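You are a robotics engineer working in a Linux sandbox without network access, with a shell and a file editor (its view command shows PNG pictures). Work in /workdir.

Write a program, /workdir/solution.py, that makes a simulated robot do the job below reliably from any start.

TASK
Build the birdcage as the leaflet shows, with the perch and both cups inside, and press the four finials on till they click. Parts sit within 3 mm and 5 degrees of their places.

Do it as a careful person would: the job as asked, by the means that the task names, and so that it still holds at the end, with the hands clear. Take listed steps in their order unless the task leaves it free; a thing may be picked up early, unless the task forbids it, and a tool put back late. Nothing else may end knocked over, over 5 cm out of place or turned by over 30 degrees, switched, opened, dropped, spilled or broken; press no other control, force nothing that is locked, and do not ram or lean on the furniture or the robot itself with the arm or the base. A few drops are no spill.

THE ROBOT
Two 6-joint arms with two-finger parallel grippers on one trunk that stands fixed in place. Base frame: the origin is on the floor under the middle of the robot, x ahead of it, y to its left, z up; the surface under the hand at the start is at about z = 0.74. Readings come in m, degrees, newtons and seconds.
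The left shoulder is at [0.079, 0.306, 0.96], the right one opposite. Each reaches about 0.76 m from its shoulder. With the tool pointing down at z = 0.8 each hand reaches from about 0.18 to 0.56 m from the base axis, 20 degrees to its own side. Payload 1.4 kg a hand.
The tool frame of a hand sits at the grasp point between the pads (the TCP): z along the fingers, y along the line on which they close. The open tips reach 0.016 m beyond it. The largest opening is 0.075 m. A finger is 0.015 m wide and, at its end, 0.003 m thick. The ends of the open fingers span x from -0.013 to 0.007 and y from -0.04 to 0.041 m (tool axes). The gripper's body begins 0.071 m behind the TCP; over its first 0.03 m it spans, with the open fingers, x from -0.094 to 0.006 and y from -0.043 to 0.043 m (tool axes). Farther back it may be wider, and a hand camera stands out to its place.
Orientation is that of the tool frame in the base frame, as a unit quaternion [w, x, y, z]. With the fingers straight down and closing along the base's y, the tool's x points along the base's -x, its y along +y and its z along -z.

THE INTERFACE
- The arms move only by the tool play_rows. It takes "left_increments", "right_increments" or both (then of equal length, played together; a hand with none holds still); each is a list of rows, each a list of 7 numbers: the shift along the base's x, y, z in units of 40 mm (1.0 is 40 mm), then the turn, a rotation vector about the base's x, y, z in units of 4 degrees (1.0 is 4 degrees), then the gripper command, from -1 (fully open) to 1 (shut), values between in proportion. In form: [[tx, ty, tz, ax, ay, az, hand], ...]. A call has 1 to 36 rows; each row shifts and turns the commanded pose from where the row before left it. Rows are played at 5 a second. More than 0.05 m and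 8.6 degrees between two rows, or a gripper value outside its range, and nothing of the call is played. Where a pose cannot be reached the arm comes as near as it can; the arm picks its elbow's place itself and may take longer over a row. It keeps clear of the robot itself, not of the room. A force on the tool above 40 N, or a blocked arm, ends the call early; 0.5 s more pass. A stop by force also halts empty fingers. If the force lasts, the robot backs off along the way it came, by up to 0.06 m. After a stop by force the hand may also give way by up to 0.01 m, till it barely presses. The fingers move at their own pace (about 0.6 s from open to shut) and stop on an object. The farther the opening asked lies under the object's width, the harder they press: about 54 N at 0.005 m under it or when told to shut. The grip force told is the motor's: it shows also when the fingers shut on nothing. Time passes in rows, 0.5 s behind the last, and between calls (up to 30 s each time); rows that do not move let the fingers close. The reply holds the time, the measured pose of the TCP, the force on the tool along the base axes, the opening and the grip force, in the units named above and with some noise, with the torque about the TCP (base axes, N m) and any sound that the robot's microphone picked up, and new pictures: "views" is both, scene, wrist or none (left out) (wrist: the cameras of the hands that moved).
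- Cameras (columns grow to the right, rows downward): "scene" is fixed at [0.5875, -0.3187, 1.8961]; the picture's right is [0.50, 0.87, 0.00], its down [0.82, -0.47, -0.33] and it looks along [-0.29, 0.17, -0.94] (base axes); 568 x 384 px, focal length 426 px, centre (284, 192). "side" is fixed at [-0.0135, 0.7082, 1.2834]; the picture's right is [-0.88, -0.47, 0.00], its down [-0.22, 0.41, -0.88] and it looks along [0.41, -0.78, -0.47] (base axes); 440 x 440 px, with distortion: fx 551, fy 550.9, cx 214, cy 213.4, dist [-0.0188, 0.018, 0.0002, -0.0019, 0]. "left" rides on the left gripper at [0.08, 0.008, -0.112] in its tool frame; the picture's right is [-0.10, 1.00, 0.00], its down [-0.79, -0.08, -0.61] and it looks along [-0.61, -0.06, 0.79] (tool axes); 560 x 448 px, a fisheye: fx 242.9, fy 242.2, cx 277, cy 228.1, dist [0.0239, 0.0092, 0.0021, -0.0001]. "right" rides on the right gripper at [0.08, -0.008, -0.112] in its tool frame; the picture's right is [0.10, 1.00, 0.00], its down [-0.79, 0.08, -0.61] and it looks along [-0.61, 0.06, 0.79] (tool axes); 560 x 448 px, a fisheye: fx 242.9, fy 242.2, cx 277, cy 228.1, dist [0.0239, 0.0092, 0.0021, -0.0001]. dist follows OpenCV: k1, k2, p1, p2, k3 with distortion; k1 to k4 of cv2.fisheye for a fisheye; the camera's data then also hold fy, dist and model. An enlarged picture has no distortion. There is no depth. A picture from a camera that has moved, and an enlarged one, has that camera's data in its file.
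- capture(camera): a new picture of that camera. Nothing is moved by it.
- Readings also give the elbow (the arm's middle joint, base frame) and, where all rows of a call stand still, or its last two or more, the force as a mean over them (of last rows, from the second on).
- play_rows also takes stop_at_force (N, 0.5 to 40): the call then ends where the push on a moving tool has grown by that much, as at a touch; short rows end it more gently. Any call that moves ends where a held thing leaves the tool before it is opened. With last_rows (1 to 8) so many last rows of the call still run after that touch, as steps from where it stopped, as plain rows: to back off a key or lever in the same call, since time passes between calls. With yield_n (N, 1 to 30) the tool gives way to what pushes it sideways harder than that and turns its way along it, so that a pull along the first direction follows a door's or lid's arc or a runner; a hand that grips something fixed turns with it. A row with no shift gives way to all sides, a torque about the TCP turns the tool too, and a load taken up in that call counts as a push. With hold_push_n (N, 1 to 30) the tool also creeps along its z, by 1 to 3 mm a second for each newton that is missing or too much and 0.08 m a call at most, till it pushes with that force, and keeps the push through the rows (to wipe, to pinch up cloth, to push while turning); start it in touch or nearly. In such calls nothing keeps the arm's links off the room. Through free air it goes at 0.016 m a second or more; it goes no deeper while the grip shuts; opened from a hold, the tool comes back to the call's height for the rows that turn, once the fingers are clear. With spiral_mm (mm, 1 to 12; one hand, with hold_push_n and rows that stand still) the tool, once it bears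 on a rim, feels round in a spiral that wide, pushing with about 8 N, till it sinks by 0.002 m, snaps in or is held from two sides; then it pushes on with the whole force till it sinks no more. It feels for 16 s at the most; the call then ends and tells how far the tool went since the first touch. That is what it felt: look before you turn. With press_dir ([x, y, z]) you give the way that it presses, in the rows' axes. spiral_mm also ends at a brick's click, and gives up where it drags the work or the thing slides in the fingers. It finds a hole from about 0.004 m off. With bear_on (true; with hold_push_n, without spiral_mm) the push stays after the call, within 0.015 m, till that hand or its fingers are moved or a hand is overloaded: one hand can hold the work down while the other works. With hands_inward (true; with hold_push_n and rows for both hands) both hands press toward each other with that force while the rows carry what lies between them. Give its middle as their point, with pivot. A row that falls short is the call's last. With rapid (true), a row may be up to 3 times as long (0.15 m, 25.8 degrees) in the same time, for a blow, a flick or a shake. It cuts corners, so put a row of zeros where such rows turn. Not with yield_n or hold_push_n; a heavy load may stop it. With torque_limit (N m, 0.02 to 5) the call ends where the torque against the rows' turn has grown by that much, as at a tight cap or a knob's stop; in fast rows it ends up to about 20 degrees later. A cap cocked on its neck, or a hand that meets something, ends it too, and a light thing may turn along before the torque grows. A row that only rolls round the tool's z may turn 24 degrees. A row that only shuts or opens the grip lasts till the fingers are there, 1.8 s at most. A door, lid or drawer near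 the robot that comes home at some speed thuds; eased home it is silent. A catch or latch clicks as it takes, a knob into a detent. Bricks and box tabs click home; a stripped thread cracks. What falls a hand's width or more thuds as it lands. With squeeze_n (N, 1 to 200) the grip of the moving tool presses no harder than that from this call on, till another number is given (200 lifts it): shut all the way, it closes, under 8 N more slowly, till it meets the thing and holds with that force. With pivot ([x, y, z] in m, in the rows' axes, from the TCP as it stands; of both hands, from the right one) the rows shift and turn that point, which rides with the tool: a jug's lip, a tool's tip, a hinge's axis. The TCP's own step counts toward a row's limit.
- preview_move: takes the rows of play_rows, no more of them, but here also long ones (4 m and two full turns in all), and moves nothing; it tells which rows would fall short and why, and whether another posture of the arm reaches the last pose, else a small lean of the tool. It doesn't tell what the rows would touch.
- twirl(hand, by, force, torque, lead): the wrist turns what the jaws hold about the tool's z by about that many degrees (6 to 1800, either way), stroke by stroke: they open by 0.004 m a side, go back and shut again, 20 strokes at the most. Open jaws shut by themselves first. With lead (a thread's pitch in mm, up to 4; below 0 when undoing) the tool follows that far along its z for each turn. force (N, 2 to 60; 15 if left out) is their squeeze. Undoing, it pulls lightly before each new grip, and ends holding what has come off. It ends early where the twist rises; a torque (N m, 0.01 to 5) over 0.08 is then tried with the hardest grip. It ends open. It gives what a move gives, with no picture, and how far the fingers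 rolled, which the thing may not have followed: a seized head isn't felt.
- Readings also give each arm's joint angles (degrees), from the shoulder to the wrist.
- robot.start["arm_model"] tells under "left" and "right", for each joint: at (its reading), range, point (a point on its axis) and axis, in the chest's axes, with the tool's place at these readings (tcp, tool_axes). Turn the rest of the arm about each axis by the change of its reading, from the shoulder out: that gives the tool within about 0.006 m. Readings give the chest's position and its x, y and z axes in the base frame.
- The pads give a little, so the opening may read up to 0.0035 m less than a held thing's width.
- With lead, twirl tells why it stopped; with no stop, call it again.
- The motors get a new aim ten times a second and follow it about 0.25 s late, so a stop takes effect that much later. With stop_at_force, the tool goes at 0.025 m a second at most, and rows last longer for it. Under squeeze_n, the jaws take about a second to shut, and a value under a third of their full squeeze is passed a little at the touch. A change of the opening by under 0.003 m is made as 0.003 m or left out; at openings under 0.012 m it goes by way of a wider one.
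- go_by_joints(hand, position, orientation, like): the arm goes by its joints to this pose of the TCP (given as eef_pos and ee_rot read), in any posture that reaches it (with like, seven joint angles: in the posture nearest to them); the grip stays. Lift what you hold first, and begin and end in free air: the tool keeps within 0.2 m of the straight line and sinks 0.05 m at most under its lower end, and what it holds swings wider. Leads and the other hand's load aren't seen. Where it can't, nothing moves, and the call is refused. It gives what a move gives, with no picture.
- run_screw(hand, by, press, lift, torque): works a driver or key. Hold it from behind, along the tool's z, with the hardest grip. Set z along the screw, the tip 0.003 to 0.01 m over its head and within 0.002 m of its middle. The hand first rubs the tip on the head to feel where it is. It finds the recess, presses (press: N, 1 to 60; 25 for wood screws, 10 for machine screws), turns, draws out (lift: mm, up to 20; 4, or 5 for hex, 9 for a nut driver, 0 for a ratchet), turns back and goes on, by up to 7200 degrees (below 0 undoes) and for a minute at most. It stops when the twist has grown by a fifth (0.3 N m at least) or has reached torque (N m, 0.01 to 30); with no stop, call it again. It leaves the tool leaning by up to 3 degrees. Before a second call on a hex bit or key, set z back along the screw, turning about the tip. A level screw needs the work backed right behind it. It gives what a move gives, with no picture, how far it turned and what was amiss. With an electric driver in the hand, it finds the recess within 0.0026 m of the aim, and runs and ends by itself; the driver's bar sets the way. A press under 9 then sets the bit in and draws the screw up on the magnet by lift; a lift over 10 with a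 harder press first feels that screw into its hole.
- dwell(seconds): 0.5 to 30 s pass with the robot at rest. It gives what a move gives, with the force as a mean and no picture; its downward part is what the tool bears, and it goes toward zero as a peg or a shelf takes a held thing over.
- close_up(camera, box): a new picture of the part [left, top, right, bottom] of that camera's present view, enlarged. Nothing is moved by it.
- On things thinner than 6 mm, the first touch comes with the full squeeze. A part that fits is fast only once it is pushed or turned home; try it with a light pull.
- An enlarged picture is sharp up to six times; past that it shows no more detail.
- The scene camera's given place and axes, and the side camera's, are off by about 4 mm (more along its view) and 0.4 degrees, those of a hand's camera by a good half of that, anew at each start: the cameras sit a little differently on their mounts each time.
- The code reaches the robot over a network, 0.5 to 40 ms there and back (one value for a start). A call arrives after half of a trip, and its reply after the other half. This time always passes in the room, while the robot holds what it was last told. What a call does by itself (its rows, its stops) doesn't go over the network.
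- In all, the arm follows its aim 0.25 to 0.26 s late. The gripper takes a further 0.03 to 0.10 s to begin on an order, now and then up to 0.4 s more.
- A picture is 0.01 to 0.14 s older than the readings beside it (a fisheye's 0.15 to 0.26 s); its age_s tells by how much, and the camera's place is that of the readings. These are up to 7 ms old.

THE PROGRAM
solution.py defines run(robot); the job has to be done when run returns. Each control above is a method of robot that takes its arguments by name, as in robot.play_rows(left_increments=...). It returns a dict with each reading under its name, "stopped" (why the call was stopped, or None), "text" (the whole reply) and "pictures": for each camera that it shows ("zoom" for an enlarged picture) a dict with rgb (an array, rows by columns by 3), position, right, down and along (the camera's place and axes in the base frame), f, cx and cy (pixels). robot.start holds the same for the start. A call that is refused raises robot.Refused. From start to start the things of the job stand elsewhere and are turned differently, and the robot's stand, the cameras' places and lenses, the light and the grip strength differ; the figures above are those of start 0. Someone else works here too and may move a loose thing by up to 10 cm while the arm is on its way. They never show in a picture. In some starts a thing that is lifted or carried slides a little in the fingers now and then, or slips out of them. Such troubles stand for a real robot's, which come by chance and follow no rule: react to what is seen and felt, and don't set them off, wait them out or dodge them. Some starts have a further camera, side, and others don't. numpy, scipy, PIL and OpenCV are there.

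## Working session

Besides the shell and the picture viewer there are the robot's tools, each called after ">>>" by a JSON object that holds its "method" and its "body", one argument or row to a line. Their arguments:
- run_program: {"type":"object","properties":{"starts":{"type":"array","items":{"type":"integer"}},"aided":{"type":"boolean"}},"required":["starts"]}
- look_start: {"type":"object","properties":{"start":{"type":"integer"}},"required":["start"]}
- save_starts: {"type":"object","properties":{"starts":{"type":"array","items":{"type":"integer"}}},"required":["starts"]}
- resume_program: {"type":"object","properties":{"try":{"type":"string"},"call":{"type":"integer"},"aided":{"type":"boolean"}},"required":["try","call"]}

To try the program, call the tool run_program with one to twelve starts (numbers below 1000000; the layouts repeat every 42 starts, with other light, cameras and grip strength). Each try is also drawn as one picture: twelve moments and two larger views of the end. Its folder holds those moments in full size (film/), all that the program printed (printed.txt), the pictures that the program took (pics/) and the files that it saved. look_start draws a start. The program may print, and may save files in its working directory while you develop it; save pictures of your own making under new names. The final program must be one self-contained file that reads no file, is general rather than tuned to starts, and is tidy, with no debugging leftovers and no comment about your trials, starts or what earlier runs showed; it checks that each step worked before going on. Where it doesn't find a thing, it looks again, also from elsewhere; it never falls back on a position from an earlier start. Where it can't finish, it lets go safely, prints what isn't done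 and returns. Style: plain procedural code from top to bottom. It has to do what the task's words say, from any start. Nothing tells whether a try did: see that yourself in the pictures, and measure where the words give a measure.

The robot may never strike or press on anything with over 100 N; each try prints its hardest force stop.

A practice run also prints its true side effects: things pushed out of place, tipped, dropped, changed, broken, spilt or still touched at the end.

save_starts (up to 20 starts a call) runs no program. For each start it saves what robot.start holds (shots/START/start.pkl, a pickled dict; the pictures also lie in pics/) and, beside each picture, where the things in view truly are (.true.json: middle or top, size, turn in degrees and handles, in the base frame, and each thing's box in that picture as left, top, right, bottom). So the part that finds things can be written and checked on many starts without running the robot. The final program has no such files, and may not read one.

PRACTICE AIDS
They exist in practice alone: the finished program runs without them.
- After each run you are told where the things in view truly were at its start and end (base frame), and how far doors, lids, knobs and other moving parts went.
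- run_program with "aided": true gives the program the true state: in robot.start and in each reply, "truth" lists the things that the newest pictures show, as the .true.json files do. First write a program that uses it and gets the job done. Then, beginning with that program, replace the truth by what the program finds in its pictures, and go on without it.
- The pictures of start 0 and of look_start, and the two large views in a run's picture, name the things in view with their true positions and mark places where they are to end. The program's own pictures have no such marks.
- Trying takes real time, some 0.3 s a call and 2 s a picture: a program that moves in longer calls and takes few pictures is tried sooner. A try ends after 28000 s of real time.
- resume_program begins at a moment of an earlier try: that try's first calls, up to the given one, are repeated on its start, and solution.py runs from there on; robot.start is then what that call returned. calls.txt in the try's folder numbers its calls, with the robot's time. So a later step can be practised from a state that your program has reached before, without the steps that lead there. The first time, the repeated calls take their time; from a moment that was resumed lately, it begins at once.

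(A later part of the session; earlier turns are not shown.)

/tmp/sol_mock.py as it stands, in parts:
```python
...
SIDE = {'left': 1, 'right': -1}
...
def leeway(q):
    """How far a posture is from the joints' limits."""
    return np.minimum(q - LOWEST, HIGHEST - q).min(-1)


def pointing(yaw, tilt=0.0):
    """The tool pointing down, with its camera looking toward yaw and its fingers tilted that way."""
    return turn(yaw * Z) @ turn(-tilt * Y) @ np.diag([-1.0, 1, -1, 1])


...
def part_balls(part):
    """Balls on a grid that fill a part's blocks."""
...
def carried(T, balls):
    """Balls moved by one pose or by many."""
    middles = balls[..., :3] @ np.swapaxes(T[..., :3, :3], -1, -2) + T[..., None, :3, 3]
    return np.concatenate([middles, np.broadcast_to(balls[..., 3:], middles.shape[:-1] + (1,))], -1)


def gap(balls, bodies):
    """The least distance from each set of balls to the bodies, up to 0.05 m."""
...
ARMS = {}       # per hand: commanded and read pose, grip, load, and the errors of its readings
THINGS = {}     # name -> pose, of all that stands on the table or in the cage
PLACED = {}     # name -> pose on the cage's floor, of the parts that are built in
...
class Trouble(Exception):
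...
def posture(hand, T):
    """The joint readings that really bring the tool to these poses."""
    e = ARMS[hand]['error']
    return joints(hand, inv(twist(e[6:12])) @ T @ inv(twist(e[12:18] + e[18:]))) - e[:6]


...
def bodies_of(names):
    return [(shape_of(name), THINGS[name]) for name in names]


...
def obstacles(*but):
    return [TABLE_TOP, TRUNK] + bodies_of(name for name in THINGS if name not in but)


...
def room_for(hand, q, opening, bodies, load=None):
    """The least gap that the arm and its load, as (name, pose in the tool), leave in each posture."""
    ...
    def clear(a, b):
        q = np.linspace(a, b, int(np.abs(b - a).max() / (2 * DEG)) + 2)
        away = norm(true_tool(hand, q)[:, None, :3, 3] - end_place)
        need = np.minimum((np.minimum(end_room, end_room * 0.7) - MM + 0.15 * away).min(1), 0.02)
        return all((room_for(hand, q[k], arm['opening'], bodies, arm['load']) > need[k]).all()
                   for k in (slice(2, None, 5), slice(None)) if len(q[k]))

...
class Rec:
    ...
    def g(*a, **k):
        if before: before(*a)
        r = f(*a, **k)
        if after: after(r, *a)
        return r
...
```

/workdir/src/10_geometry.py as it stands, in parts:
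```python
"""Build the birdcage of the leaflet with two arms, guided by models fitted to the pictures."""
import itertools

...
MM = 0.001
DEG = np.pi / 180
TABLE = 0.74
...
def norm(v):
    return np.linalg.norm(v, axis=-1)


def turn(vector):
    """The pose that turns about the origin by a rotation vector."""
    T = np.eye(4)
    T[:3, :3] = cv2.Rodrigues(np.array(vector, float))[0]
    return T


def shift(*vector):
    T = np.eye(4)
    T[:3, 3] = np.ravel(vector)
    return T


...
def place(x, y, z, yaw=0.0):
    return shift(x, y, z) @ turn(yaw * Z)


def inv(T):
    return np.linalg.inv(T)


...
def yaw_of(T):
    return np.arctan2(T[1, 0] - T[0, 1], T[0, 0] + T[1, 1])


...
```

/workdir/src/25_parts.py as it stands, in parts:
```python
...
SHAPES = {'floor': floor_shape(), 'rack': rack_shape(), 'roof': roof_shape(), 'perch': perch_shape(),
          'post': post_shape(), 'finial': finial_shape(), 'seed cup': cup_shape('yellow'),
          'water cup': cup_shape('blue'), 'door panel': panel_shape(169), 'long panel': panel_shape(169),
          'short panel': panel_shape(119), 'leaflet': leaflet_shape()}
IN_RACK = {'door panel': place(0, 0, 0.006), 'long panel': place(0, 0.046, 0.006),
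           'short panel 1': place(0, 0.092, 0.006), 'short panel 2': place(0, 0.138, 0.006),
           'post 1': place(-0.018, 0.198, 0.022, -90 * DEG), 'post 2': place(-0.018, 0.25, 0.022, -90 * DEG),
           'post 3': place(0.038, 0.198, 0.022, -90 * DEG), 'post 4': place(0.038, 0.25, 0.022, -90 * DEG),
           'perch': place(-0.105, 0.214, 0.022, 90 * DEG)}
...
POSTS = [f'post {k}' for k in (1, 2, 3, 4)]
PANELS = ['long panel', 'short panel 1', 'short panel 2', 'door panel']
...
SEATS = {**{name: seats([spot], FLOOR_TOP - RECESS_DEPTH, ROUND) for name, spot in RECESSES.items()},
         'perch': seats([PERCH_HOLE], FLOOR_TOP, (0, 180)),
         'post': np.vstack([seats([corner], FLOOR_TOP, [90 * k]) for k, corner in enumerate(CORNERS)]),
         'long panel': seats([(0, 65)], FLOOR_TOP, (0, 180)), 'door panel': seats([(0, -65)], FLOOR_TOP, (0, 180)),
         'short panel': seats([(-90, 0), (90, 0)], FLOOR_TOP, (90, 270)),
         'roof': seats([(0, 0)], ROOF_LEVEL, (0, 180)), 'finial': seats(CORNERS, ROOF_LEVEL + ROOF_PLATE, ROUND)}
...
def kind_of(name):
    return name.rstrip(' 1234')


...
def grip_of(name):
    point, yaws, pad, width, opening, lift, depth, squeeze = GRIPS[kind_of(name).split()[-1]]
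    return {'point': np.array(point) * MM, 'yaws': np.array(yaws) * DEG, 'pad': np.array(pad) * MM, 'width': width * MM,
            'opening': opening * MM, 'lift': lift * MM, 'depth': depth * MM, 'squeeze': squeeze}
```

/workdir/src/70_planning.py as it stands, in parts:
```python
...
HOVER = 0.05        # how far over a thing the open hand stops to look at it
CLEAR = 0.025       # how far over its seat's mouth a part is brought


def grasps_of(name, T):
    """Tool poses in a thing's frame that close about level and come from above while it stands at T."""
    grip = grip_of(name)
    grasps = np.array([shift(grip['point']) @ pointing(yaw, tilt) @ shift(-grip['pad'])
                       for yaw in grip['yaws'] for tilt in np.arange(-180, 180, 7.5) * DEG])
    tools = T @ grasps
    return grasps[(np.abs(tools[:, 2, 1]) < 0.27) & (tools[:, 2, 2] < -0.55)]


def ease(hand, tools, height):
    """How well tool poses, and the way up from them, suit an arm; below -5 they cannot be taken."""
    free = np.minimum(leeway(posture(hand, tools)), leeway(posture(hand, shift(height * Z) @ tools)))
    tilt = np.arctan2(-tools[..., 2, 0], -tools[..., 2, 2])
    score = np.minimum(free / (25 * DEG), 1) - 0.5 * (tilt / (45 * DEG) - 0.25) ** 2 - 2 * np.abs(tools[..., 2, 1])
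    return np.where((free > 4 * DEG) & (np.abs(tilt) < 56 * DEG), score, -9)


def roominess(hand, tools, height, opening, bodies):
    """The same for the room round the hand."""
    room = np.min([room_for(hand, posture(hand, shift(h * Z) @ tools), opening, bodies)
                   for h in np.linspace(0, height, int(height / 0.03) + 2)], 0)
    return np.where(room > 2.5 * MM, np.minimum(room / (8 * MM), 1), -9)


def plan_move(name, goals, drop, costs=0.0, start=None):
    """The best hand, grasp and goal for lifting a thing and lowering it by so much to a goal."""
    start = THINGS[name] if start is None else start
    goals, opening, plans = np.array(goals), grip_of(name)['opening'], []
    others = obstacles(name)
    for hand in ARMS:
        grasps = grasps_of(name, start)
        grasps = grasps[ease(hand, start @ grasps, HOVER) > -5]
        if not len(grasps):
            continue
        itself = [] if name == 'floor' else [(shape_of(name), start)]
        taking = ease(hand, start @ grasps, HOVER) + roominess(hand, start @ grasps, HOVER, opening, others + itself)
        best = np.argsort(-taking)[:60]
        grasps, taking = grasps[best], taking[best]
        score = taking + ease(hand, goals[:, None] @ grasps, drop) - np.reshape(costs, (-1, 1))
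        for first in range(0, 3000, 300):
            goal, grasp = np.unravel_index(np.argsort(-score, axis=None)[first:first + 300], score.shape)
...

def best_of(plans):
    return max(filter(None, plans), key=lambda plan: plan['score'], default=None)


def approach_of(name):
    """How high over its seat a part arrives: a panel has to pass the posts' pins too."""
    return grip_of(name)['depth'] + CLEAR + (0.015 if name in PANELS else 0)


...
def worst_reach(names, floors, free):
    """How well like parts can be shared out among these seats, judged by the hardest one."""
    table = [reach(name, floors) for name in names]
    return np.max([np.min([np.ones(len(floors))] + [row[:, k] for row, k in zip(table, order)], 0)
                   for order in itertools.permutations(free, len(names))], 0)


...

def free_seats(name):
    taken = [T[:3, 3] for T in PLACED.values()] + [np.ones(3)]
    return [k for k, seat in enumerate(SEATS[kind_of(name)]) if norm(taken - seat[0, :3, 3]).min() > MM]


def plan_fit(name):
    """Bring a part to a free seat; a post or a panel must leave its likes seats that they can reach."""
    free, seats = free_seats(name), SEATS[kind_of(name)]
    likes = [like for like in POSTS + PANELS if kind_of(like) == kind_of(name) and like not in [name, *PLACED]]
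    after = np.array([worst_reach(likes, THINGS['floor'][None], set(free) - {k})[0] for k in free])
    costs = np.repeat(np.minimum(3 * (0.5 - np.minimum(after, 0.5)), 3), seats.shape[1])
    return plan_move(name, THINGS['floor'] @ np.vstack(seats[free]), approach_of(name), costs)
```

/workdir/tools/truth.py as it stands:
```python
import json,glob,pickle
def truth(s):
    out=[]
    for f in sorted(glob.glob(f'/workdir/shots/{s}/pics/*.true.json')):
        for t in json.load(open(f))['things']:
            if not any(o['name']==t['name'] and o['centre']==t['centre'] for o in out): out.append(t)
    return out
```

```bash
cd /workdir; cat src/80_fitting.py src/90_job.py; cat tools/build.sh tools/devtail.py tools/mock.py tools/mockall.sh /tmp/dbg.py
```

```text
# ---------------------------------------------------------------- fitting parts into the cage

def entries_of(name, seat):
    """How a part enters its seat: its pose on the floor at each mouth, its point that leads, the post it meets."""
    depth = grip_of(name)['depth']
    if name not in PANELS:
        return [(shift(depth * Z) @ seat, np.array([0, 0, -depth if name in ['perch', *POSTS] else 0]), None)]
    half = shape_of(name)['blocks'][0, 1, 0]
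    slant, result = turn(0.009 / (2 * half) * Y), []       # one corner goes into its groove 9 mm before the other
    for end in (1, -1):
        corner = end * half * X
        post = min(POSTS, key=lambda post: norm(PLACED[post][:3, 3] - apply(seat, corner)))
        result.append((seat @ shift(depth * Z + corner - end * 1.5 * MM * X) @ slant @ shift(-corner), corner, post))
    return result


def height_over(hand, pose, point=(0, 0, 0)):
    """How far a point of the load is above where it would be at this pose on the floor."""
    return apply(load_pose(hand), point)[2] - apply(THINGS['floor'] @ pose, point)[2]


def see_cage(robot, eye, spot=None):
    """Find the cage with a hand's camera, with a close-up of a spot on it; gives the pictures."""
    cams = [snapshot(robot, eye)]
    if spot is not None:
        cams.append(enlarged(robot, eye, cams[0], apply(THINGS['floor'], spot) + 0.012 * np.vstack([np.eye(3), -np.eye(3)])))
    if not locate(eye, cams, cage(), 1.0, least=0.28):
        lose('floor')
    return cams


def miss(robot, hand, eye, pose, point, post):
    """Look how far sideways the load's leading point is off its mouth."""
    cams = see_cage(robot, eye, apply(pose, point) if eye == hand else None)
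    if eye == hand:
        see_load(hand, cams)
    else:
        see_load(hand, cams, (2, 2, 2), (0.7, 0.7, 0.7))
    mouth = apply(THINGS['floor'] @ pose, point)
    if post:
        screens = bodies_of(name for name in cage() if name != post) + load_bodies(hand)
        found = fit(cams, bodies_of([post]), freedom(THINGS[post], (0.4, 0.4, 0.3), (0.3, 0.3, 1.5)), screens)
        mouth = apply(found['move'], mouth) if found['share'] > 0.35 else mouth
    off, view = apply(load_pose(hand), point) - mouth, cams[0]['T'][:3, 3] - mouth
    if eye == hand and ARMS[hand]['force'][2] > 5 and abs(off[2]) < 3.5 * MM:
        return off - view * off[2] / view[2]        # it touches, so what seems to be height is distance from the eye
    return off * [1, 1, 0]


def peck(robot, hand, pose, point, sideways, up, down):
    """Lift the load, move it sideways, turn it about its point to match the pose, and lower it again."""
    T = commanded(hand) @ ARMS[hand]['load'][1]
    T = shift(sideways) @ about(apply(T, point), rotation_of(THINGS['floor'] @ pose @ inv(T))) @ commanded(hand)
    heights = np.r_[up, np.linspace(up, up - down, int(down / 0.0017) + 2)]
    play(robot, hand, posture(hand, np.array([shift(h * Z) @ T for h in heights])))


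def feel_in(robot, hand, eye, pose, point, post):
    """Try again and again, looking at each miss, till the load's point sinks into its mouth."""
    arm, stray = ARMS[hand], np.zeros(3)
    sideways = -miss(robot, hand, eye, pose, point, post)
    up, down = 0.0, np.clip(height_over(hand, pose, point) + 0.002, 0, 0.008)
    for attempt in range(16):
        peck(robot, hand, pose, point, sideways, up, down)
        press_down(robot, hand, height_over(hand, pose, point) + 0.007, 7)
        if height_over(hand, pose, point) < -4.2 * MM:
            return
        before, stray = stray, RNG.normal(size=3) * [1, 1, 0] * min(0.12 * attempt, 1) * MM
        sideways = stray - before - 0.8 * (miss(robot, hand, eye, pose, point, post) - before)
        up = 0.004 + max(arm['force'][2], 0) / STIFFNESS
        down = 0.007
    raise Trouble(f'the {arm["load"][0]} does not go in')


def slide_home(robot, hand, eye, seat):
    """Lower a part that has entered till it sits; where it sticks, ease it and line it up anew."""
    arm = ARMS[hand]
    for _ in range(5):
        height = height_over(hand, seat)
        if height > 0.02:
            lead = commanded(hand)[2, 3] - true_tool(hand)[2, 3]
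            nudge(robot, hand, shift((height + lead) * Z) @ THINGS['floor'] @ seat @ inv(commanded(hand) @ arm['load'][1]))
            nudge(robot, hand, shift((0.006 - height) * Z), 0.008, stop_at_force=14)
        press_down(robot, hand, height_over(hand, seat) + 0.008, 11)
        unload(robot, hand)
        sideways = -miss(robot, hand, eye, seat, np.zeros(3), None)
        if height_over(hand, seat) < 2.5 * MM and norm(sideways) < 3 * MM:
            return
        peck(robot, hand, seat, np.zeros(3), sideways, 0.003, 0.002)
    raise Trouble(f'the {arm["load"][0]} does not go home')


def press_till_click(robot, hand, seat):
    arm = ARMS[hand]
    arm['heard'] = ''
    for _ in range(14):
        if 'click' in arm['heard'].lower() or arm['force'][2] > 33:
            break
        press_down(robot, hand, 0.002, 33)
    if 'click' not in arm['heard'].lower():
        raise Trouble(f'the {arm["load"][0]} does not click')


def watch(robot, eye):
    """Have the free hand look at the top of the cage from the side."""
    options = viewpoints(eye, apply(THINGS['floor'], (0, 0, 0.15)), (0.2, 0.25, 0.3), 0.04, (45, 60, 75))
    if not len(options):
        raise Trouble(f'the {eye} hand gets no view of the cage')
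    distance = norm(true_tool(eye, options)[:, :3, 3] - THINGS['floor'][:3, 3])
    travel(robot, eye, options[np.argmax(np.minimum(leeway(options), 0.4) - 2 * distance - 0.2 * np.abs(options[:, 5]))])


def sits(robot, hand, name):
    """Look whether a part that was let go is in its seat."""
    cams = see_cage(robot, hand)
    screens = bodies_of(other for other in cage() if other != name)
    found = fit(cams, bodies_of([name]), freedom(THINGS[name], (1, 1, 2), (0.7, 0.7, 2)), screens)
    middle = corners_of(bodies_of([name])).mean(0)
    return found['share'] > 0.3 and norm(apply(found['move'], middle) - middle) < 3 * MM


def fit_part(robot, plan):
    name, hand = plan['name'], plan['hand']
    arm, eye, kind = ARMS[hand], other(hand) if name == 'roof' else hand, np.vstack(SEATS[kind_of(name)])
    seat = kind[norm((THINGS['floor'] @ kind - plan['goal']).reshape(len(kind), -1)).argmin()]
    take(robot, plan)
    travel(robot, hand, posture(hand, shift(approach_of(name) * Z) @ THINGS['floor'] @ seat @ inv(arm['load'][1])))
    if eye == hand:
        check_load(hand, see_cage(robot, hand))
    else:
        check_load(hand, [snapshot(robot, hand)])
        watch(robot, eye)
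        see_load(hand, see_cage(robot, eye), (4, 4, 4), (1, 1, 1))
    entries = entries_of(name, seat)
    line(robot, hand, shift((0.027 if name in PANELS else 0.007) * Z) @ THINGS['floor'] @ entries[0][0] @ inv(arm['load'][1]), 0.008)
    for entry in entries:
        feel_in(robot, hand, eye, *entry)
    if name in FINIALS:
        press_till_click(robot, hand, seat)
    else:
        slide_home(robot, hand, eye, seat)
    let_go(robot, hand, THINGS['floor'] @ seat)
    PLACED[name] = seat
    if not sits(robot, eye, name):
        print(f'the {name} does not seem to sit')


# ---------------------------------------------------------------- the job

STEPS = [[*CUPS, 'perch'], POSTS, PANELS[:3], ['door panel'], ['roof'], FINIALS]


def learn_arms(robot):
    rack = ['rack', *IN_RACK]
    for hand, sights in (('right', [['floor'], ['roof'], ['floor']]), ('left', [['floor'], rack, rack, ['floor']])):
        park(robot, other(hand))
        calibrate(robot, hand, [(names, 2) for names in sights])


def lay_floor(robot):
    """Clear a place that both arms reach well, and lay the floor there."""
    goal = work_place()
    for _ in range(12):
        survey(robot)
        names = in_the_way(goal)
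        if not names:
            break
        names = [name for name in names if plan_aside(name, goal)] or names
        put_aside(robot, names[0], goal)
    if norm(THINGS['floor'] - goal).max() > 0.02:
        plan = plan_move('floor', [goal], 0.03)
        if not plan or in_the_way(goal):
            raise Trouble('the floor cannot be brought to its place')
        take(robot, plan)
        set_down(robot, plan['hand'], goal)
        see(robot, plan['hand'], ['floor'], 3)


def add_one(robot, names):
    """Fit whichever of these parts is handiest."""
    if names[0] in FINIALS:
        names = names[:1]
        for _ in range(4):
            if lies(names[0]):
                put_aside(robot, names[0], THINGS['floor'])
                survey(robot)
    plan = best_of(plan_fit(name) for name in names)
    if not plan:
        raise Trouble('out of reach: ' + ', '.join(names))
    fit_part(robot, plan)


def run(robot):
    wake(robot)
    survey(robot)
    learn_arms(robot)
    lay_floor(robot)
    for step in STEPS:
        while not set(step) <= set(PLACED):
            add_one(robot, [name for name in step if name not in PLACED])
    for hand in ARMS:
        park(robot, hand)
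#!/bin/bash
# build.sh -> final solution.py ; build.sh dev [exp.py [RUN CALL]] -> with recorder (experiment's run, checkpoint embedded)
cd /workdir
if [ "$1" = dev ]; then cat src/*.py $2 tools/devtail.py > solution.py
  if [ -n "$3" ]; then echo "SAVED_AT = $4; SAVED = '$(base64 -w0 runs/$3/ck$4.pkl)'" >> solution.py; fi
else cat src/*.py > solution.py; fi
python3 -c "import ast;ast.parse(open('/workdir/solution.py').read())"; wc -l solution.py
# ---- development recorder (never part of the final program)
import pickle, time, traceback, sys as _sys, os as _os
np.set_printoptions(precision=4, suppress=True, linewidth=220)
DEV = {'log': open('dev.txt', 'w'), 'n': 0, 'clock': 0, 'calls': 0, 'reply': None, 'moves': []}
def say(*a):
    print('%6.1f #%d' % (DEV['clock'], DEV['calls']), *a, file=DEV['log'], flush=True)
def off(A, B):
    return '%s %s' % (((A[:3, 3] - B[:3, 3]) / MM).round(1), (rotation_of(A @ inv(B)) / DEG).round(1))
class Rec:
    def __init__(s, r): s.r = r; s.start = r.start; s.Refused = r.Refused
    def __getattr__(s, k):
        def f(**kw):
            r = getattr(s.r, k)(**kw); DEV['calls'] += 1
            if 'clock' in r: DEV['clock'] = r['clock']; DEV['reply'] = r
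            if r.get('truth'): DEV['truth'] = r['truth']
            t = r.get('text', '')
            extra = [l for l in t.split('\n') if l and not l.startswith(('clock', 'left_', 'right_', 'chest', 'stops so', 'left joints', 'right joints')) and k not in ('capture', 'close_up')]
            if 'left_force' in r: DEV['moves'].append((DEV['calls'], {h: (ARMS[h]['aim'].copy(), reading(r, h), r[h + '_force'], r[h + '_torque']) for h in ARMS}))
            if r.get('stopped') or extra: say('!!', k, r.get('stopped'), extra)
            return r
        return f
_fit = fit
def fit(cams, bodies, twists, others=(), wide=True):
    f = _fit(cams, bodies, twists, others, wide)
    DEV['n'] += 1
    DEV.setdefault('fits', {})[DEV['n']] = ([dict({k: v for k, v in c.items() if k not in ('rgb', 'maps')}, sum=int(c['rgb'][::4, ::4].sum())) for c in cams], list(bodies), twists, list(others), wide, f)
    moved = [(p, f['move'] @ T) for p, T in bodies]
    ims = []
    for cam in cams:
        im = cam['rgb'][..., ::-1].copy()
        e = expected_edges(cam, moved, list(others) + cam.get('screens', []), np.eye(6))
        if len(e['pixels']):
            o, c = measure(cam, e, 1.5)
            for p, oo, cc in zip(e['pixels'].round().astype(int), o, c):
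                im[p[1], p[0]] = (0, 255, 0) if abs(oo) < .9 and cc > .4 else (255, 0, 255)
        ims.append(cv2.copyMakeBorder(im, 0, 560 - im.shape[0], 0, 0, 0) if len(cams) > 1 else im)
    cv2.imwrite('f%04d.jpg' % DEV['n'], np.hstack(ims), [1, 93, cv2.IMWRITE_JPEG_SAMPLING_FACTOR, cv2.IMWRITE_JPEG_SAMPLING_FACTOR_444])
    kind = [k for k, v in SHAPES.items() if v is bodies[0][0]]
    say('  fit %d %s<%s %s x%d share %.2f n %d' % (DEV['n'], _sys._getframe(1).f_code.co_name, _sys._getframe(2).f_code.co_name, kind, len(cams), f['share'], f['count']), off(moved[0][1], bodies[0][1]))
    return f
def dump(name='state.pkl'):
    pickle.dump({'ARMS': ARMS, 'THINGS': THINGS}, open(name, 'wb'))
def checkpoint(label=''):
    say('CHECKPOINT', label)
    pickle.dump({k: globals()[k] for k in ('ARMS', 'THINGS', 'PLACED', 'NOTES') if k in globals()}, open('ck%d.pkl' % DEV['calls'], 'wb'))
def restore():
    if 'SAVED' not in globals(): return False
    import base64
    DEV['calls'] = SAVED_AT
    for k, v in pickle.loads(base64.b64decode(SAVED)).items():
        globals()[k].clear(); (globals()[k].update if isinstance(v, dict) else globals()[k].extend)(v)
    return True
def show_things():
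    for n, T in THINGS.items():
        if n not in IN_RACK: say(n, T[:3, 3].round(4), round(yaw_of(T) / DEG, 1))
_run = run
def run(robot):
    t = time.process_time()
    try: _run(Rec(robot))
    except Exception:
        say(traceback.format_exc()); print(traceback.format_exc()[-250:] if 'Trouble' not in traceback.format_exc()[-200:] else traceback.format_exc().split('\n')[-2], end=' ')
    dump(); pickle.dump(DEV['moves'], open('moves.pkl', 'wb')); pickle.dump(DEV.get('fits'), open('fits.pkl', 'wb')); say('cpu', time.process_time() - t); print('clock', DEV['clock'], 'calls', DEV['calls'], 'cpu %.0f' % (time.process_time() - t))
def _short(v):
    if isinstance(v, dict) and 'grasp' in v:
        h = v['hand']; return '%s %s %.2f %s>%s' % (v['name'], h, v['score'], (posture(h, THINGS[v['name']] @ v['grasp']) / DEG).round() if v['name'] in THINGS else '', (posture(h, v['goal'] @ v['grasp']) / DEG).round())
    if isinstance(v, np.ndarray): return (v / MM).round(2) if v.ndim == 1 else '%s/%.0f' % ((v[:3, 3] / MM).round(), yaw_of(v) / DEG)
    if isinstance(v, float): return round(v / MM, 1)
    return v
def _log(name, before=None, after=None):
    f = globals()[name]
    def g(*a, **k):
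        if before: before(*a)
        r = f(*a, **k)
        if after: after(r, *a)
        return r
    globals()[name] = g
_st = lambda h, pose, point=(0, 0, 0): (((apply(load_pose(h), point) - apply(THINGS['floor'] @ pose, point)) / MM).round(1), (rotation_of(load_pose(h) @ inv(THINGS['floor'] @ pose)) / DEG).round(1), 'F', ARMS[h]['force'])
_log('take', lambda r, p: say('TAKE', _short(p), 'to', _short(p['goal'])), lambda _, r, p: say('held', ARMS[p['hand']]['opening'], ARMS[p['hand']]['force']))
_log('work_place', None, lambda T: say('WORK', _short(T), in_the_way(T)))
_log('miss', None, lambda m, r, h, e, pose, point, post: say('miss', _short(m), post or '', *_st(h, pose, point)))
_log('feel_in', None, lambda m, r, h, e, pose, point, post: say('IN', *_st(h, pose, point)))
_log('let_go', lambda r, h, T: say('LETGO', ARMS[h]['load'][0], off(load_pose(h), T), ARMS[h]['force']))
_log('sits', None, lambda ok, r, h, n: say('SITS', n, ok))
_log('press_till_click', None, lambda _, r, h, s: say('CLICK', *_st(h, s)))
_log('add_one', lambda r, names: checkpoint(names[0]))
_log('learn_arms', lambda r: show_things())
_log('put_aside', None, lambda _, r, n, f: say('ASIDE', n, n in THINGS and (_short(THINGS[n]), lies(n))))
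_cl = check_load
def check_load(hand, cams):
    a = load_pose(hand); _cl(hand, cams); say('load', off(load_pose(hand), a))
Trouble.__init__ = lambda s, m: say('TROUBLE', m)
_wake = wake
def wake(robot):
    if restore():
        for k in SKIP: globals()[k] = lambda *a: None
    else: _wake(robot)
SKIP = ('learn_arms', 'lay_floor')
"""Kinematic stand-in for the robot: runs solution.py's logic with perfect vision. usage: mock.py [-v] starts..."""
import sys,os,pickle,time,json
sys.path.insert(0,'/workdir/tools')
from truth import truth
verbose='-v' in sys.argv
os.makedirs('/tmp/mock%d'%os.getpid(),exist_ok=True); os.chdir('/tmp/mock%d'%os.getpid())
exec(compile(open('/tmp/sol_mock.py' if os.environ.get('OMP_NUM_THREADS') else '/workdir/solution.py').read(),'solution.py','exec'))
WID={'floor':.063,'roof':.026,'perch':.013,'post':.02,'finial':.018,'seed cup':.036,'water cup':.036}
class Mock:
    class Refused(Exception): pass
    def __init__(s,n):
        s.start=pickle.load(open(f'/workdir/shots/{n}/start.pkl','rb')); s.T={h:reading(s.start,h) for h in SIDE}; s.o={h:.075 for h in SIDE}; s.clock=0; s.pics=0; s.held={h:None for h in SIDE}
        s.m={h:inv(s.T[h])@camera(s.start['pictures'][h])['T'] for h in SIDE}
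    def rep(s):
        r={'stopped':None,'text':'','clock':s.clock,'pictures':{}}
        for h,T in s.T.items(): r.update({h+'_eef_pos':T[:3,3],h+'_ee_rot':np.roll(Rotation.from_matrix(T[:3,:3]).as_quat(),1),h+'_opening':s.o[h],h+'_force':[0,0,0],h+'_torque':[0,0,0],h+'_gripper_force':0})
        return r
    def play_rows(s,**k):
        for h in SIDE:
            R=k.get(h+'_increments')
            if R is None: continue
            assert 0<len(R)<=36; s.clock+=.2*len(R)+.5
            for r in np.array(R):
                assert norm(r[:3])*.04<=.05 and norm(r[3:6])*4<=8.6 and abs(r[6])<=1,r
                s.T[h]=shift(r[:3]*.04)@about(s.T[h][:3,3],r[3:6]*4*DEG)@s.T[h]
                assert leeway(joints(h,s.T[h]))>-1e-3,('limit',h,joints(h,s.T[h])/DEG)
                o=(1-r[6])/2*.075
                if s.held[h] and o>s.held[h]: s.held[h]=None
                if o<.001 and not s.held[h]:
                    c=[(gap(np.r_[apply(s.T[h],[0,0,.006]),0][None,None],bodies_of([n]))[0],n) for n in THINGS if n not in('rack','leaflet')]
                    d,n=min(c)
                    if d<.004: s.held[h]=WID.get(kind_of(n),.008)
                s.o[h]=s.held[h] or o
        r=s.rep()
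        if any(ARMS[h]['load'] and 'finial' in ARMS[h]['load'][0] for h in SIDE) and s.T[h][2,3]>.89: r['text']='click'
        return r
    def pic(s,c):
        s.pics+=1; p=dict(s.start['pictures'][c])
        if c in SIDE: T=s.T[c]@s.m[c]; p.update(position=T[:3,3],right=T[:3,0],down=T[:3,1],along=T[:3,2])
        return p
    def capture(s,camera): return {'pictures':{camera:s.pic(camera)}}
    def close_up(s,camera,box): return {'pictures':{'zoom':s.pic(camera)}}
    def dwell(s,seconds): s.clock+=seconds; return s.rep()
def fit(cams,bodies,twists,others=(),wide=True):
    return {'move':np.eye(4),'share':.9,'count':100,'twist':np.zeros(6),'unsure':twists*.2}
def lay(n):
    t=truth(n); W={}; g=lambda nm:[place(*x['centre'][:2],TABLE,x['yaw']*DEG) for x in t if x['name']==nm]
    W['floor']=g('cage floor')[0]; W['roof']=g('cage roof')[0]; W['rack']=g('door panel')[0]; W['leaflet']=W['rack']@place(.19,-.14,0)
    for c in('seed cup','water cup'):
        if g(c): W[c]=g(c)[0]
    F=[T@LYING for T in g('finial')]
    for nm,T in zip(FINIALS,F): W[nm]=T
    r=np.random.default_rng(n)
    for nm in FINIALS+['seed cup','water cup']:
        while nm not in W:
            T=place(r.uniform(.22,.6),r.uniform(-.4,.1),TABLE,r.uniform(0,7))
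            if gap(np.r_[T[:3,3]+.01*Z,0][None,None],[(shape_of(k),v) for k,v in W.items()])[0]>.04: W[nm]=T@LYING if 'fin' in nm else T
    return W
def spot(robot,source,cam,names):
    for nm in names:
        if nm not in THINGS and nm in WORLD: THINGS[nm]=WORLD[nm]
def examine(robot,source,cam,guess,variants):
    k=len(variants)-1 if LAST[0][2,2]>.7 else 0
    return .9,k,guess
LAST=[0]
_log('let_go',lambda r,h,T:LAST.__setitem__(0,T))
def checkpoint(label=''): pass
LOW=[]
_log('take',lambda r,p:LOW.append('%s:%.1f'%(p['name'],p['score'])) if p['score']<(2.6 if 'fin' not in p['name'] else 1) else 0)
_say=say
def say(*a):
    if verbose: print(*a)
for n in [int(a) for a in sys.argv[1:] if a[0]!='-']:
    WORLD=lay(n); m=Mock(n); DEV['calls']=0; print('start',n,end=': '); LOW.clear(); run(m); print('    ',*LOW) if LOW else 0; sys.stdout.flush()
#!/bin/bash
cd /workdir; export OMP_NUM_THREADS=1 OPENBLAS_NUM_THREADS=1
cp solution.py /tmp/sol_mock.py
echo ${@:-$(seq 0 41)} | tr ' ' '\n' | xargs -P2 -I{} sh -c 'python3 tools/mock.py {} 2>&1 | tr "\n" " " | cut -c1-330; echo' | grep . | sort -k2 -n
import sys
sys.argv=['x']+sys.argv[1:]
src=open('/workdir/tools/mock.py').read()
src=src.replace("run(m);","run(m); why();")
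src=src.replace("_say=say","""def why():
    name=os.environ['N']
    seats=THINGS['floor']@np.vstack(SEATS[kind_of(name)][free_seats(name)]) if not(lies(name)) else []
    for hand in ARMS:
        G=grasps_of(name,THINGS[name]); e=ease(hand,THINGS[name]@G,HOVER); n=0
        for g,ee in zip(G[e>-5],e[e>-5]):
            def blockers(T,H):
                o={}
                for nm,b in [('table',TABLE_TOP),('trunk',TRUNK)]+[(k,(shape_of(k),v)) for k,v in THINGS.items()]:
                    r=min(room_for(hand,posture(hand,shift(h*Z)@T)[None],grip_of(name)['opening'],[b])[0] for h in np.linspace(0,H,4))
                    if r<.004: o[nm]=round(r/MM,1)
                return o
            if lies(name): print(hand,round(ee,2),(posture(hand,THINGS[name]@g)/DEG).round(),blockers(THINGS[name]@g,HOVER)); n+=1
            for s in seats:
                e2=ease(hand,s@g,approach_of(name))
                if e2>-5 and n<6: n+=1; print(hand,round(ee,2),round(float(e2),2),(posture(hand,s@g)/DEG).round(),blockers(THINGS[name]@g,HOVER),blockers(s@g,approach_of(name)))
            if n>5: break
        print(hand,'graspable',(e>-5).sum(),THINGS[name][:3,3],yaw_of(THINGS[name])/DEG)
_say=say""")
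exec(src)
```

View /workdir/start0/pics/000_scene.png

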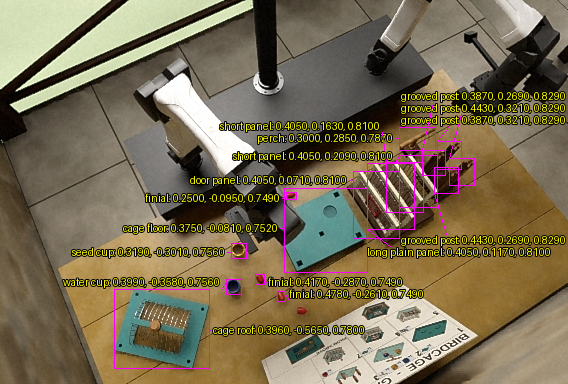

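```bash
cd /workdir; cat > /tmp/a.py <<'E'
import sys; sys.path.insert(0,'tools')
from truth import truth
import numpy as np
for n in range(42):
    t=truth(n); g=lambda nm:[(round(x['centre'][0],2),round(x['centre'][1],2))+((int(x['yaw']),) if nm in('cage floor',) else ()) for x in t if x['name']==nm]
    print(n,*g('door panel'),*g('cage floor'),*g('cage roof'),'F',*g('finial'),'C',*g('seed cup'),*g('water cup'))
E
python3 /tmp/a.py | tr -d ' ' | sed 's/0\././g'
```

```text
0(.41,.07)(.38,-.08,-94)(.4,-.56)F(.48,-.26)(.25,-.1)(.42,-.29)C(.32,-.3)(.4,-.36)
1(.41,.12)(.44,-.06,53)(.48,-.46)F(.37,-.3)(.37,-.22)(.23,-.04)C(.25,-.21)(.46,-.29)
2(.51,.17)(.53,.01,-158)(.38,-.41)F(.37,-.12)(.44,-.26)(.51,-.24)C(.57,-.17)(.29,-.09)
3(.51,.02)(.44,-.14,-4)(.47,-.6)F(.64,-.17)(.46,-.36)(.39,-.32)C(.27,-.18)(.62,-.09)
4(.46,.02)(.42,-.15,10)(.52,-.57)F(.43,-.3)(.32,-.4)(.3,-.31)C(.22,-.15)(.58,-.21)
5(.46,.07)(.49,-.18,170)(.41,-.57)F(.27,-.17)(.33,-.25)(.5,.02)C(.45,-.34)(.32,-.09)
6(.41,.22)(.29,.07,-176)(.46,-.31)F(.46,-.09)(.36,-.17)(.41,-.06)C(.49,-.0)(.29,-.09)
7(.41,.12)(.4,-.07,-94)(.54,-.48)F(.23,-.29)(.43,-.22)(.54,-.06)C(.26,.04)(.42,-.29)
8(.46,.07)(.42,-.1,-90)(.34,-.42)F(.35,-.26)(.56,-.3)(.26,-.04)C(.26,-.13)(.55,-.07)
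9(.41,.02)(.38,-.12,-89)(.32,-.58)F(.49,-.04)(.23,-.1)(.52,-.2)C(.43,-.31)(.25,-.41)
10(.41,.17)(.32,.04,-10)(.54,-.39)F(.27,-.15)(.37,-.22)(.35,-.17)C(.57,-.04)(.5,-.13)
11(.41,.12)(.35,-.03,-110)(.5,-.48)F(.55,-.28)(.3,-.25)(.48,-.2)C(.53,.04)(.19,-.27)
12(.51,.17)(.54,-.0,-96)(.45,-.37)F(.3,.02)(.63,-.21)(.31,-.14)C(.32,.1)(.5,-.15)
13(.41,.07)(.39,-.12,-87)(.48,-.54)F(.21,-.09)(.42,-.28)(.53,-.1)C(.53,-.25)(.23,-.21)
14(.46,.02)(.44,-.13,-88)(.42,-.58)F(.46,-.3)(.3,-.14)(.34,-.28)C(.56,-.07)(.51,-.36)
15(.51,.22)(.51,.07,-84)(.54,-.42)F(.38,.21)(.35,-.03)(.37,.03)C(.33,.08)(.43,-.21)
16(.41,.12)(.37,-.03,-93)(.57,-.43)F(.23,.04)(.4,-.16)(.23,-.11)C(.5,-.03)(.36,-.22)
17(.51,.17)(.39,.01,177)(.43,-.42)F(.37,.18)(.53,-.06)(.47,-.2)C(.44,-.14)(.59,-.3)
18(.51,.12)(.54,-.05,112)(.4,-.5)F(.29,-.1)(.55,-.25)(.49,-.28)C(.68,-.27)(.26,-.19)
19(.46,.07)(.41,-.11,-81)(.46,-.56)F(.28,-.07)(.28,-.39)(.55,-.03)C(.56,-.35)(.38,-.34)
20(.51,.17)(.53,.01,-177)(.43,-.37)F(.29,.02)(.39,-.16)(.26,-.09)C(.59,-.13)(.51,-.14)
21(.41,.22)(.44,.07,-40)(.44,-.4)F(.27,.03)(.51,-.22)(.21,.06)C(.23,-.08)(.34,-.11)
22(.46,.22)(.32,.07,177)(.41,-.36)F(.34,-.09)(.28,-.11)(.46,-.05)C(.5,.01)(.21,-.15)
23(.41,.12)(.38,-.17,-87)(.5,-.45)F(.55,-.05)(.18,-.29)(.55,-.14)C(.34,.05)(.49,-.01)
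24(.41,.07)(.26,-.08,-90)(.34,-.5)F(.5,-.34)(.47,-.1)(.43,-.09)C(.48,-.03)(.46,-.19)
25(.51,.17)(.56,-.06,-3)(.46,-.39)F(.51,.09)(.47,-.2)(.48,-.28)C(.39,-.04)(.57,-.26)
26(.41,.17)(.42,.04,177)(.53,-.47)F(.29,-.13)(.52,-.28)(.44,-.18)C(.28,-.2)(.54,-.12)
27(.51,.17)(.44,.03,-19)(.39,-.42)F(.65,.01)(.31,-.21)(.6,.07)C(.39,-.19)(.47,-.18)
28(.51,.07)(.52,-.1,165)(.4,-.56)F(.32,-.29)(.62,-.29)(.32,-.03)C(.4,-.29)(.51,-.32)
29(.46,.17)(.41,-.01,73)(.34,-.39)F(.23,.05)(.56,-.27)(.23,-.18)C(.42,-.19)(.59,.09)
30(.51,.07)(.48,-.08,-91)(.49,-.44)F(.41,-.28)(.36,-.12)(.32,-.25)C(.3,-.13)(.61,-.17)
31(.41,.17)(.28,.01,-65)(.36,-.45)F(.21,-.17)(.38,-.27)(.49,-.2)C(.47,.11)(.54,-.06)
32(.46,.22)(.5,.08,-1)(.44,-.46)F(.26,-.24)(.59,-.05)(.26,-.14)C(.29,-.07)(.57,-.17)
33(.41,.07)(.39,-.05,-5)(.35,-.52)F(.25,-.2)(.45,-.32)(.2,-.14)C(.38,-.2)(.23,-.29)
34(.51,.07)(.49,-.06,-2)(.47,-.53)F(.6,-.32)(.3,-.3)(.45,-.29)C(.54,-.22)(.32,-.13)
35(.51,.07)(.47,-.08,-103)(.51,-.48)F(.52,-.25)(.33,-.19)(.5,-.31)C(.62,-.17)(.65,-.04)
36(.41,.17)(.32,.02,81)(.38,-.42)F(.45,-.06)(.43,-.15)(.5,-.17)C(.53,-.04)(.18,-.1)
37(.41,.07)(.32,-.11,-136)(.27,-.49)F(.53,-.25)(.2,-.28)(.3,-.32)C(.38,-.32)(.63,-.37)
38(.46,.17)(.49,.04,12)(.53,-.44)F(.28,-.05)(.38,-.15)(.5,-.15)C(.42,-.11)(.32,-.2)
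39(.51,.17)(.54,.01,-24)(.41,-.37)F(.62,-.26)(.54,-.13)(.53,-.43)C(.33,.08)(.36,-.03)
40(.51,.12)(.53,-.03,19)(.54,-.49)F(.29,-.19)(.32,-.04)(.53,-.27)C(.44,-.2)(.26,-.12)
41(.41,.02)(.37,-.14,-93)(.35,-.52)F(.54,-.19)(.37,-.37)(.52,-.03)C(.46,-.34)(.23,-.16)
```

```bash
cd /workdir; python3 - <<'E'
import re
s=open('src/70_planning.py').read()
a=s.index('def grasps_of'); b=s.index('def best_of')
s=s[:a]+'''def grasps_of(name, T):
    """Tool poses in a thing's frame that close about level and come from above while it stands at T."""
    grip = grip_of(name)
    yaws = np.array([shift(grip['point']) @ turn(yaw * Z) for yaw in grip['yaws']])
    grasps = np.vstack(yaws[:, None] @ TILTS @ shift(-grip['pad']))
    tools = T @ grasps
    return grasps[(np.abs(tools[:, 2, 1]) < 0.27) & (tools[:, 2, 2] < -0.55)]


def ease(hand, tools, height):
    """How well tool poses, and the way up from them, suit an arm; below -5 they cannot be taken."""
    free = np.minimum(leeway(posture(hand, tools)), leeway(posture(hand, shift(height * Z) @ tools)))
    tilt = np.arctan2(-tools[..., 2, 0], -tools[..., 2, 2])
    score = np.minimum(free / (25 * DEG), 1) - 0.5 * (tilt / (45 * DEG) - 0.25) ** 2 - 2 * np.abs(tools[..., 2, 1])
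    return np.where((free > 4 * DEG) & (np.abs(tilt) < 56 * DEG), score, -9)


def roominess(hand, tools, height, opening, bodies):
    """The same for the room round the hand."""
    lifts = np.array([shift(h * Z) for h in np.linspace(0, height, int(height / 0.03) + 2)])
    room = room_for(hand, posture(hand, lifts[:, None] @ tools), opening, bodies).min(0)
    return np.where(room > 2.5 * MM, np.minimum(room / (8 * MM), 1), -9)


def plan_move(name, goals, drop, costs=0.0):
    """The best hand, grasp and goal for lifting a thing and lowering it by so much to a goal."""
    start, goals, opening, plans = THINGS[name], np.array(goals), grip_of(name)['opening'], []
    for hand in ARMS:
        grasps = grasps_of(name, start)
        grasps = grasps[ease(hand, start @ grasps, HOVER) > -5]
        score = ease(hand, start @ grasps, HOVER) + ease(hand, goals[:, None] @ grasps, drop) - np.reshape(costs, (-1, 1))
        useful = np.nonzero(score.max(0) > -5)[0]
        if not len(useful):
            continue
        bodies = obstacles(name) if name == 'floor' else obstacles()
        score[:, useful] += roominess(hand, start @ grasps[useful], HOVER, opening, bodies)
        order = np.argsort(-score, axis=None)[:min((score > -4).sum(), 3000)]
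        for first in range(0, len(order), 200):
            goal, grasp = np.unravel_index(order[first:first + 200], score.shape)
            total = score[goal, grasp] + roominess(hand, goals[goal] @ grasps[grasp], drop, opening, obstacles(name))
            k = total.argmax()
            if total[k] > -4:
                plans.append({'score': total[k], 'name': name, 'hand': hand, 'grasp': grasps[grasp[k]],
                              'goal': goals[goal[k]]})
                break
    return best_of(plans)


'''+s[b:]
s=s.replace('''CLEAR = 0.025       # how far over its seat's mouth a part is brought
''','''CLEAR = 0.025       # how far over its seat's mouth a part is brought
TILTS = np.array([pointing(0, tilt) for tilt in np.arange(-180, 180, 5) * DEG])
''')
a=s.index('def free_seats')
s=s[:a]+'''def free_seats(name):
    taken = [T[:3, 3] for T in PLACED.values()] + [np.ones(3)]
    return [k for k, seat in enumerate(SEATS[kind_of(name)]) if norm(taken - seat[0, :3, 3]).min() > MM]


@contextlib.contextmanager
def imagining(floor, placed):
    """Plan as if the floor lay at this pose with these further parts, as {name: seat}, built in."""
    saved = dict(THINGS), dict(PLACED)
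    PLACED.update(placed)
    THINGS.update({name: floor @ seat for name, seat in PLACED.items()}, floor=floor)
    yield
    for table, entries in zip((THINGS, PLACED), saved):
        table.clear()
        table.update(entries)


def rehearse(names, known):
    """Plans that fit all these parts, in the order whose hardest move is the easiest; none if they cannot be."""
    key = tuple((name, *free_seats(name)) for name in names)
    if key not in known:
        orders, floor = [], THINGS['floor']
        for name, k in [(name, k) for name in names for k in free_seats(name)]:
            plan = plan_move(name, floor @ SEATS[kind_of(name)][k], approach_of(name))
            if plan:
                with imagining(floor, {name: inv(floor) @ plan['goal']}):
                    orders.append([plan] + rehearse([like for like in names if like != name], known))
        known[key] = max((plans for plans in orders if len(plans) == len(names)), key=merit, default=[])
    return known[key]


def merit(plans):
    scores = [plan['score'] for plan in plans] or [-9]
    return min(scores) + 0.1 * np.mean(scores)
'''
open('src/70_planning.py','w').write(s)
s=open('src/10_geometry.py').read()
s=s.replace('import itertools','import contextlib\nimport itertools')
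open('src/10_geometry.py','w').write(s)
E
cat > /tmp/wp.py <<'E'
import sys,glob,time,pickle
exec(''.join(open(f).read() for f in sorted(glob.glob('/workdir/src/*.py'))))
np.set_printoptions(precision=2,suppress=True,linewidth=200)
for h in SIDE: ARMS[h]={'error':np.zeros(24)}
def setup(x,y):
    THINGS.clear(); PLACED.clear()
    THINGS['rack']=place(x,y,TABLE); THINGS.update({n:THINGS['rack']@T for n,T in IN_RACK.items()})
    THINGS['leaflet']=THINGS['rack']@place(.19,-.14,0); THINGS['roof']=place(.45,-.48,TABLE); THINGS['floor']=place(.4,-.1,TABLE)
def trial(floor,least=-9):
    out=[]
    posts={n:SEATS['post'][k,0] for k,n in enumerate(POSTS)}
    pan={'long panel':SEATS['long panel'][0,0],'short panel 1':SEATS['short panel'][0,0],'short panel 2':SEATS['short panel'][1,0]}
    perch={'perch':SEATS['perch'][0,0]}
    for names,placed in ((['door panel'],{**perch,**posts,**pan}),(['roof'],{**perch,**posts,**pan,'door panel':SEATS['door panel'][0,0]}),(['perch'],{}),(PANELS[:3],{**perch,**posts}),(POSTS,perch)):
        with imagining(floor,placed):
            p=rehearse(names,{}); out.append(min([q['score'] for q in p] or [-9]))
        if out[-1]<least: break
    return out
if __name__=='__main__':
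  for x,y in eval(sys.argv[1]):
    setup(x,y); t=time.process_time()
    floors=np.array([place(a,b,TABLE,yaw*DEG) for a in np.arange(0.28,0.42,0.02) for b in np.arange(-0.24,0.16,0.02) for yaw in range(0,360,15)])
    balls=carried(floors,part_balls(SHAPES['floor']))
    room=gap(balls,bodies_of(n for n in THINGS if n not in('floor',)))
    floors=floors[(room>.02)&(balls[...,0].min(1)>.205)]
    score=worst_reach(POSTS,floors,range(4))
    for names in (['perch'],['long panel'],['door panel'],['short panel 1','short panel 2'],['roof']):
        score=np.minimum(score,worst_reach(names,floors,range(len(names))))
    R=[];best=-4
    for k in np.argsort(-score)[:120]:
        if score[k]<-5: break
        o=trial(floors[k],best-.2)
        if len(o)==5: R.append((min(o),score[k],*floors[k][:2,3],yaw_of(floors[k])/DEG,*o)); best=max(best,min(o))
    print(x,y,'cands',(score>-5).sum(),'full',len(R),'t %.0f'%(time.process_time()-t)); print(np.array(sorted(R,reverse=True)[:4])); sys.stdout.flush()
E
export OMP_NUM_THREADS=1 OPENBLAS_NUM_THREADS=1; (timeout 560 python3 /tmp/wp.py "[(.405,.021),(.405,.121),(.405,.221),(.405,.071)]" > /tmp/o1 &  timeout 560 python3 /tmp/wp.py "[(.505,.021),(.505,.171),(.455,.021),(.505,.221)]" > /tmp/o2; wait); cat /tmp/o1 /tmp/o2
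```

```text
0.405 0.021 cands 20 full 20 t 101
[[  2.72   0.09   0.32  -0.1    0.     3.79   3.96   4.     3.11   2.72]
 [  2.72   0.09   0.32  -0.1  180.     3.61   3.96   3.96   3.11   2.72]
 [  2.22   0.09   0.32  -0.12 180.     3.67   3.96   3.93   3.03   2.22]
 [  2.22   0.09   0.32  -0.12   0.     3.82   3.96   3.99   3.03   2.22]]
0.405 0.121 cands 206 full 15 t 197
[[ 3.44  0.72  0.32 -0.    0.    3.59  3.91  4.    3.44  3.89]
 [ 3.44  0.72  0.32 -0.04  0.    3.59  3.93  4.    3.44  3.74]
 [ 3.44  0.72  0.32 -0.06  0.    3.59  3.95  4.    3.44  3.6 ]
 [ 3.33  0.72  0.32 -0.02  0.    3.59  3.91  4.    3.33  3.83]]
0.505 0.021 cands 52 full 6 t 64
[[  3.44   0.56   0.28   0.1  -90.     3.56   3.89   4.     3.44   3.53]
 [  3.44   0.55   0.3    0.08 -90.     3.54   3.91   4.     3.44   3.48]
 [  3.37   0.55   0.28   0.08  90.     3.46   3.91   4.     3.37   3.5 ]
 [  3.37   0.55   0.28   0.08 -90.     3.64   3.91   4.     3.37   3.5 ]]
0.505 0.171 cands 272 full 33 t 254
[[  3.4    0.57   0.3    0.08 -90.     3.44   3.91   4.     3.4    3.51]
 [  3.37   0.58   0.28   0.08 -90.     3.56   3.91   4.     3.37   3.51]
 [  3.36   0.6    0.28   0.1  -90.     3.5    3.89   4.     3.36   3.52]
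 [  3.35   0.57   0.3    0.06 -90.     3.59   3.91   4.     3.35   3.47]]
0.455 0.021 cands 24 full 24 t 99
[[  2.74   0.11   0.32  -0.1    0.     3.79   3.96   4.     3.1    2.74]
 [  2.74   0.11   0.32  -0.1  180.     3.61   3.96   3.96   3.1    2.74]
 [  2.24   0.11   0.32  -0.12 180.     3.67   3.96   3.93   2.99   2.24]
 [  2.24   0.11   0.32  -0.12   0.     3.82   3.96   3.99   2.99   2.24]]
```

```bash
cd /workdir; cat > /tmp/wp2.py <<'E'
exec(open('/tmp/wp.py').read().split("if __name__")[0])
setup(.405,.021)
for f in (place(.32,-.1,TABLE,0),place(.32,-.09,TABLE,0),place(.30,-.09,TABLE,0),place(.31,-.09,TABLE,-7*DEG)):
  with imagining(f,{'perch':SEATS['perch'][0,0]}):
    t=time.process_time()
    P=rehearse(POSTS,{}); print(f[:2,3],time.process_time()-t)
    for p in P: h=p['hand']; T=p['goal']@p['grasp']; print(p['name'],h,round(p['score'],2),p['goal'][:2,3],(posture(h,THINGS[p['name']]@p['grasp'])/DEG).round(),(posture(h,T)/DEG).round(),round(np.arctan2(-T[2,0],-T[2,2])/DEG))
E
python3 /tmp/wp2.py
```

```text
[ 0.32 -0.1 ] 7.082121852
post 1 left 3.5 [ 0.23 -0.17] [ -3.  17. 112.  48. -35.  86.] [-77.  48.  63.  60.  34. -74.] 35
post 2 left 4.0 [ 0.23 -0.04] [ -5.  16. 111.  43.   1.  -5.] [-62.  26.  97.  53.   9. -61.] 10
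post 4 left 2.72 [ 0.41 -0.17] [ -15.   36.   86.   70.   38. -110.] [-48.  54.  56.  38. -25.  35.] 40
post 3 left 3.95 [ 0.41 -0.04] [-13.  21. 105.  34.   4. -12.] [-42.  44.  68.  54. -15.  46.] 20
[ 0.32 -0.09] 7.143149888000001
post 1 left 3.6 [ 0.23 -0.15] [ -3.  17. 112.  48. -35.  86.] [-77.  45.  68.  57.  34. -74.] 35
post 2 left 4.0 [ 0.23 -0.02] [ -5.  16. 111.  43.   1.  -5.] [-61.  24.  99.  52.   9. -61.] 10
post 4 left 2.89 [ 0.41 -0.15] [ -15.   36.   86.   70.   38. -110.] [-47.  52.  60.  36. -26.  35.] 40
post 3 left 3.96 [ 0.41 -0.02] [-13.  21. 105.  34.   4. -12.] [-41.  43.  70.  54. -15.  47.] 20
[ 0.3  -0.09] 8.134525656000001
post 1 left 3.57 [ 0.21 -0.15] [ -6.  17. 112.  48. -30.  83.] [-77.  45.  67.  61.  29. -76.] 30
post 2 left 4.0 [ 0.21 -0.02] [ -5.  16. 111.  43.   1.  -5.] [-64.  22. 102.  51.   9. -63.] 10
post 4 left 3.05 [ 0.39 -0.15] [ -13.   34.   88.   68.   34. -106.] [-50.  52.  58.  42. -22.  35.] 35
post 3 left 3.96 [ 0.39 -0.02] [-13.  21. 105.  34.   4. -12.] [-43.  39.  77.  50. -15.  45.] 20
[ 0.31 -0.09] 7.347079566999998
post 1 left 3.85 [ 0.21 -0.14] [ -8.  16. 111.  49. -25.  81.] [-75.  41.  73.  56.  23. -66.] 25
post 2 left 4.0 [ 0.23 -0.01] [ -5.  16. 111.  43.   1.  -5.] [-60.  22. 102.  50.   8. -53.] 10
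post 4 left 2.77 [ 0.39 -0.17] [ -15.   36.   86.   70.   38. -110.] [-49.  53.  57.  40. -29.  41.] 40
post 3 left 3.91 [ 0.41 -0.04] [-13.  17. 111.  27.   5. -12.] [-41.  42.  72.  52. -21.  54.] 25
```

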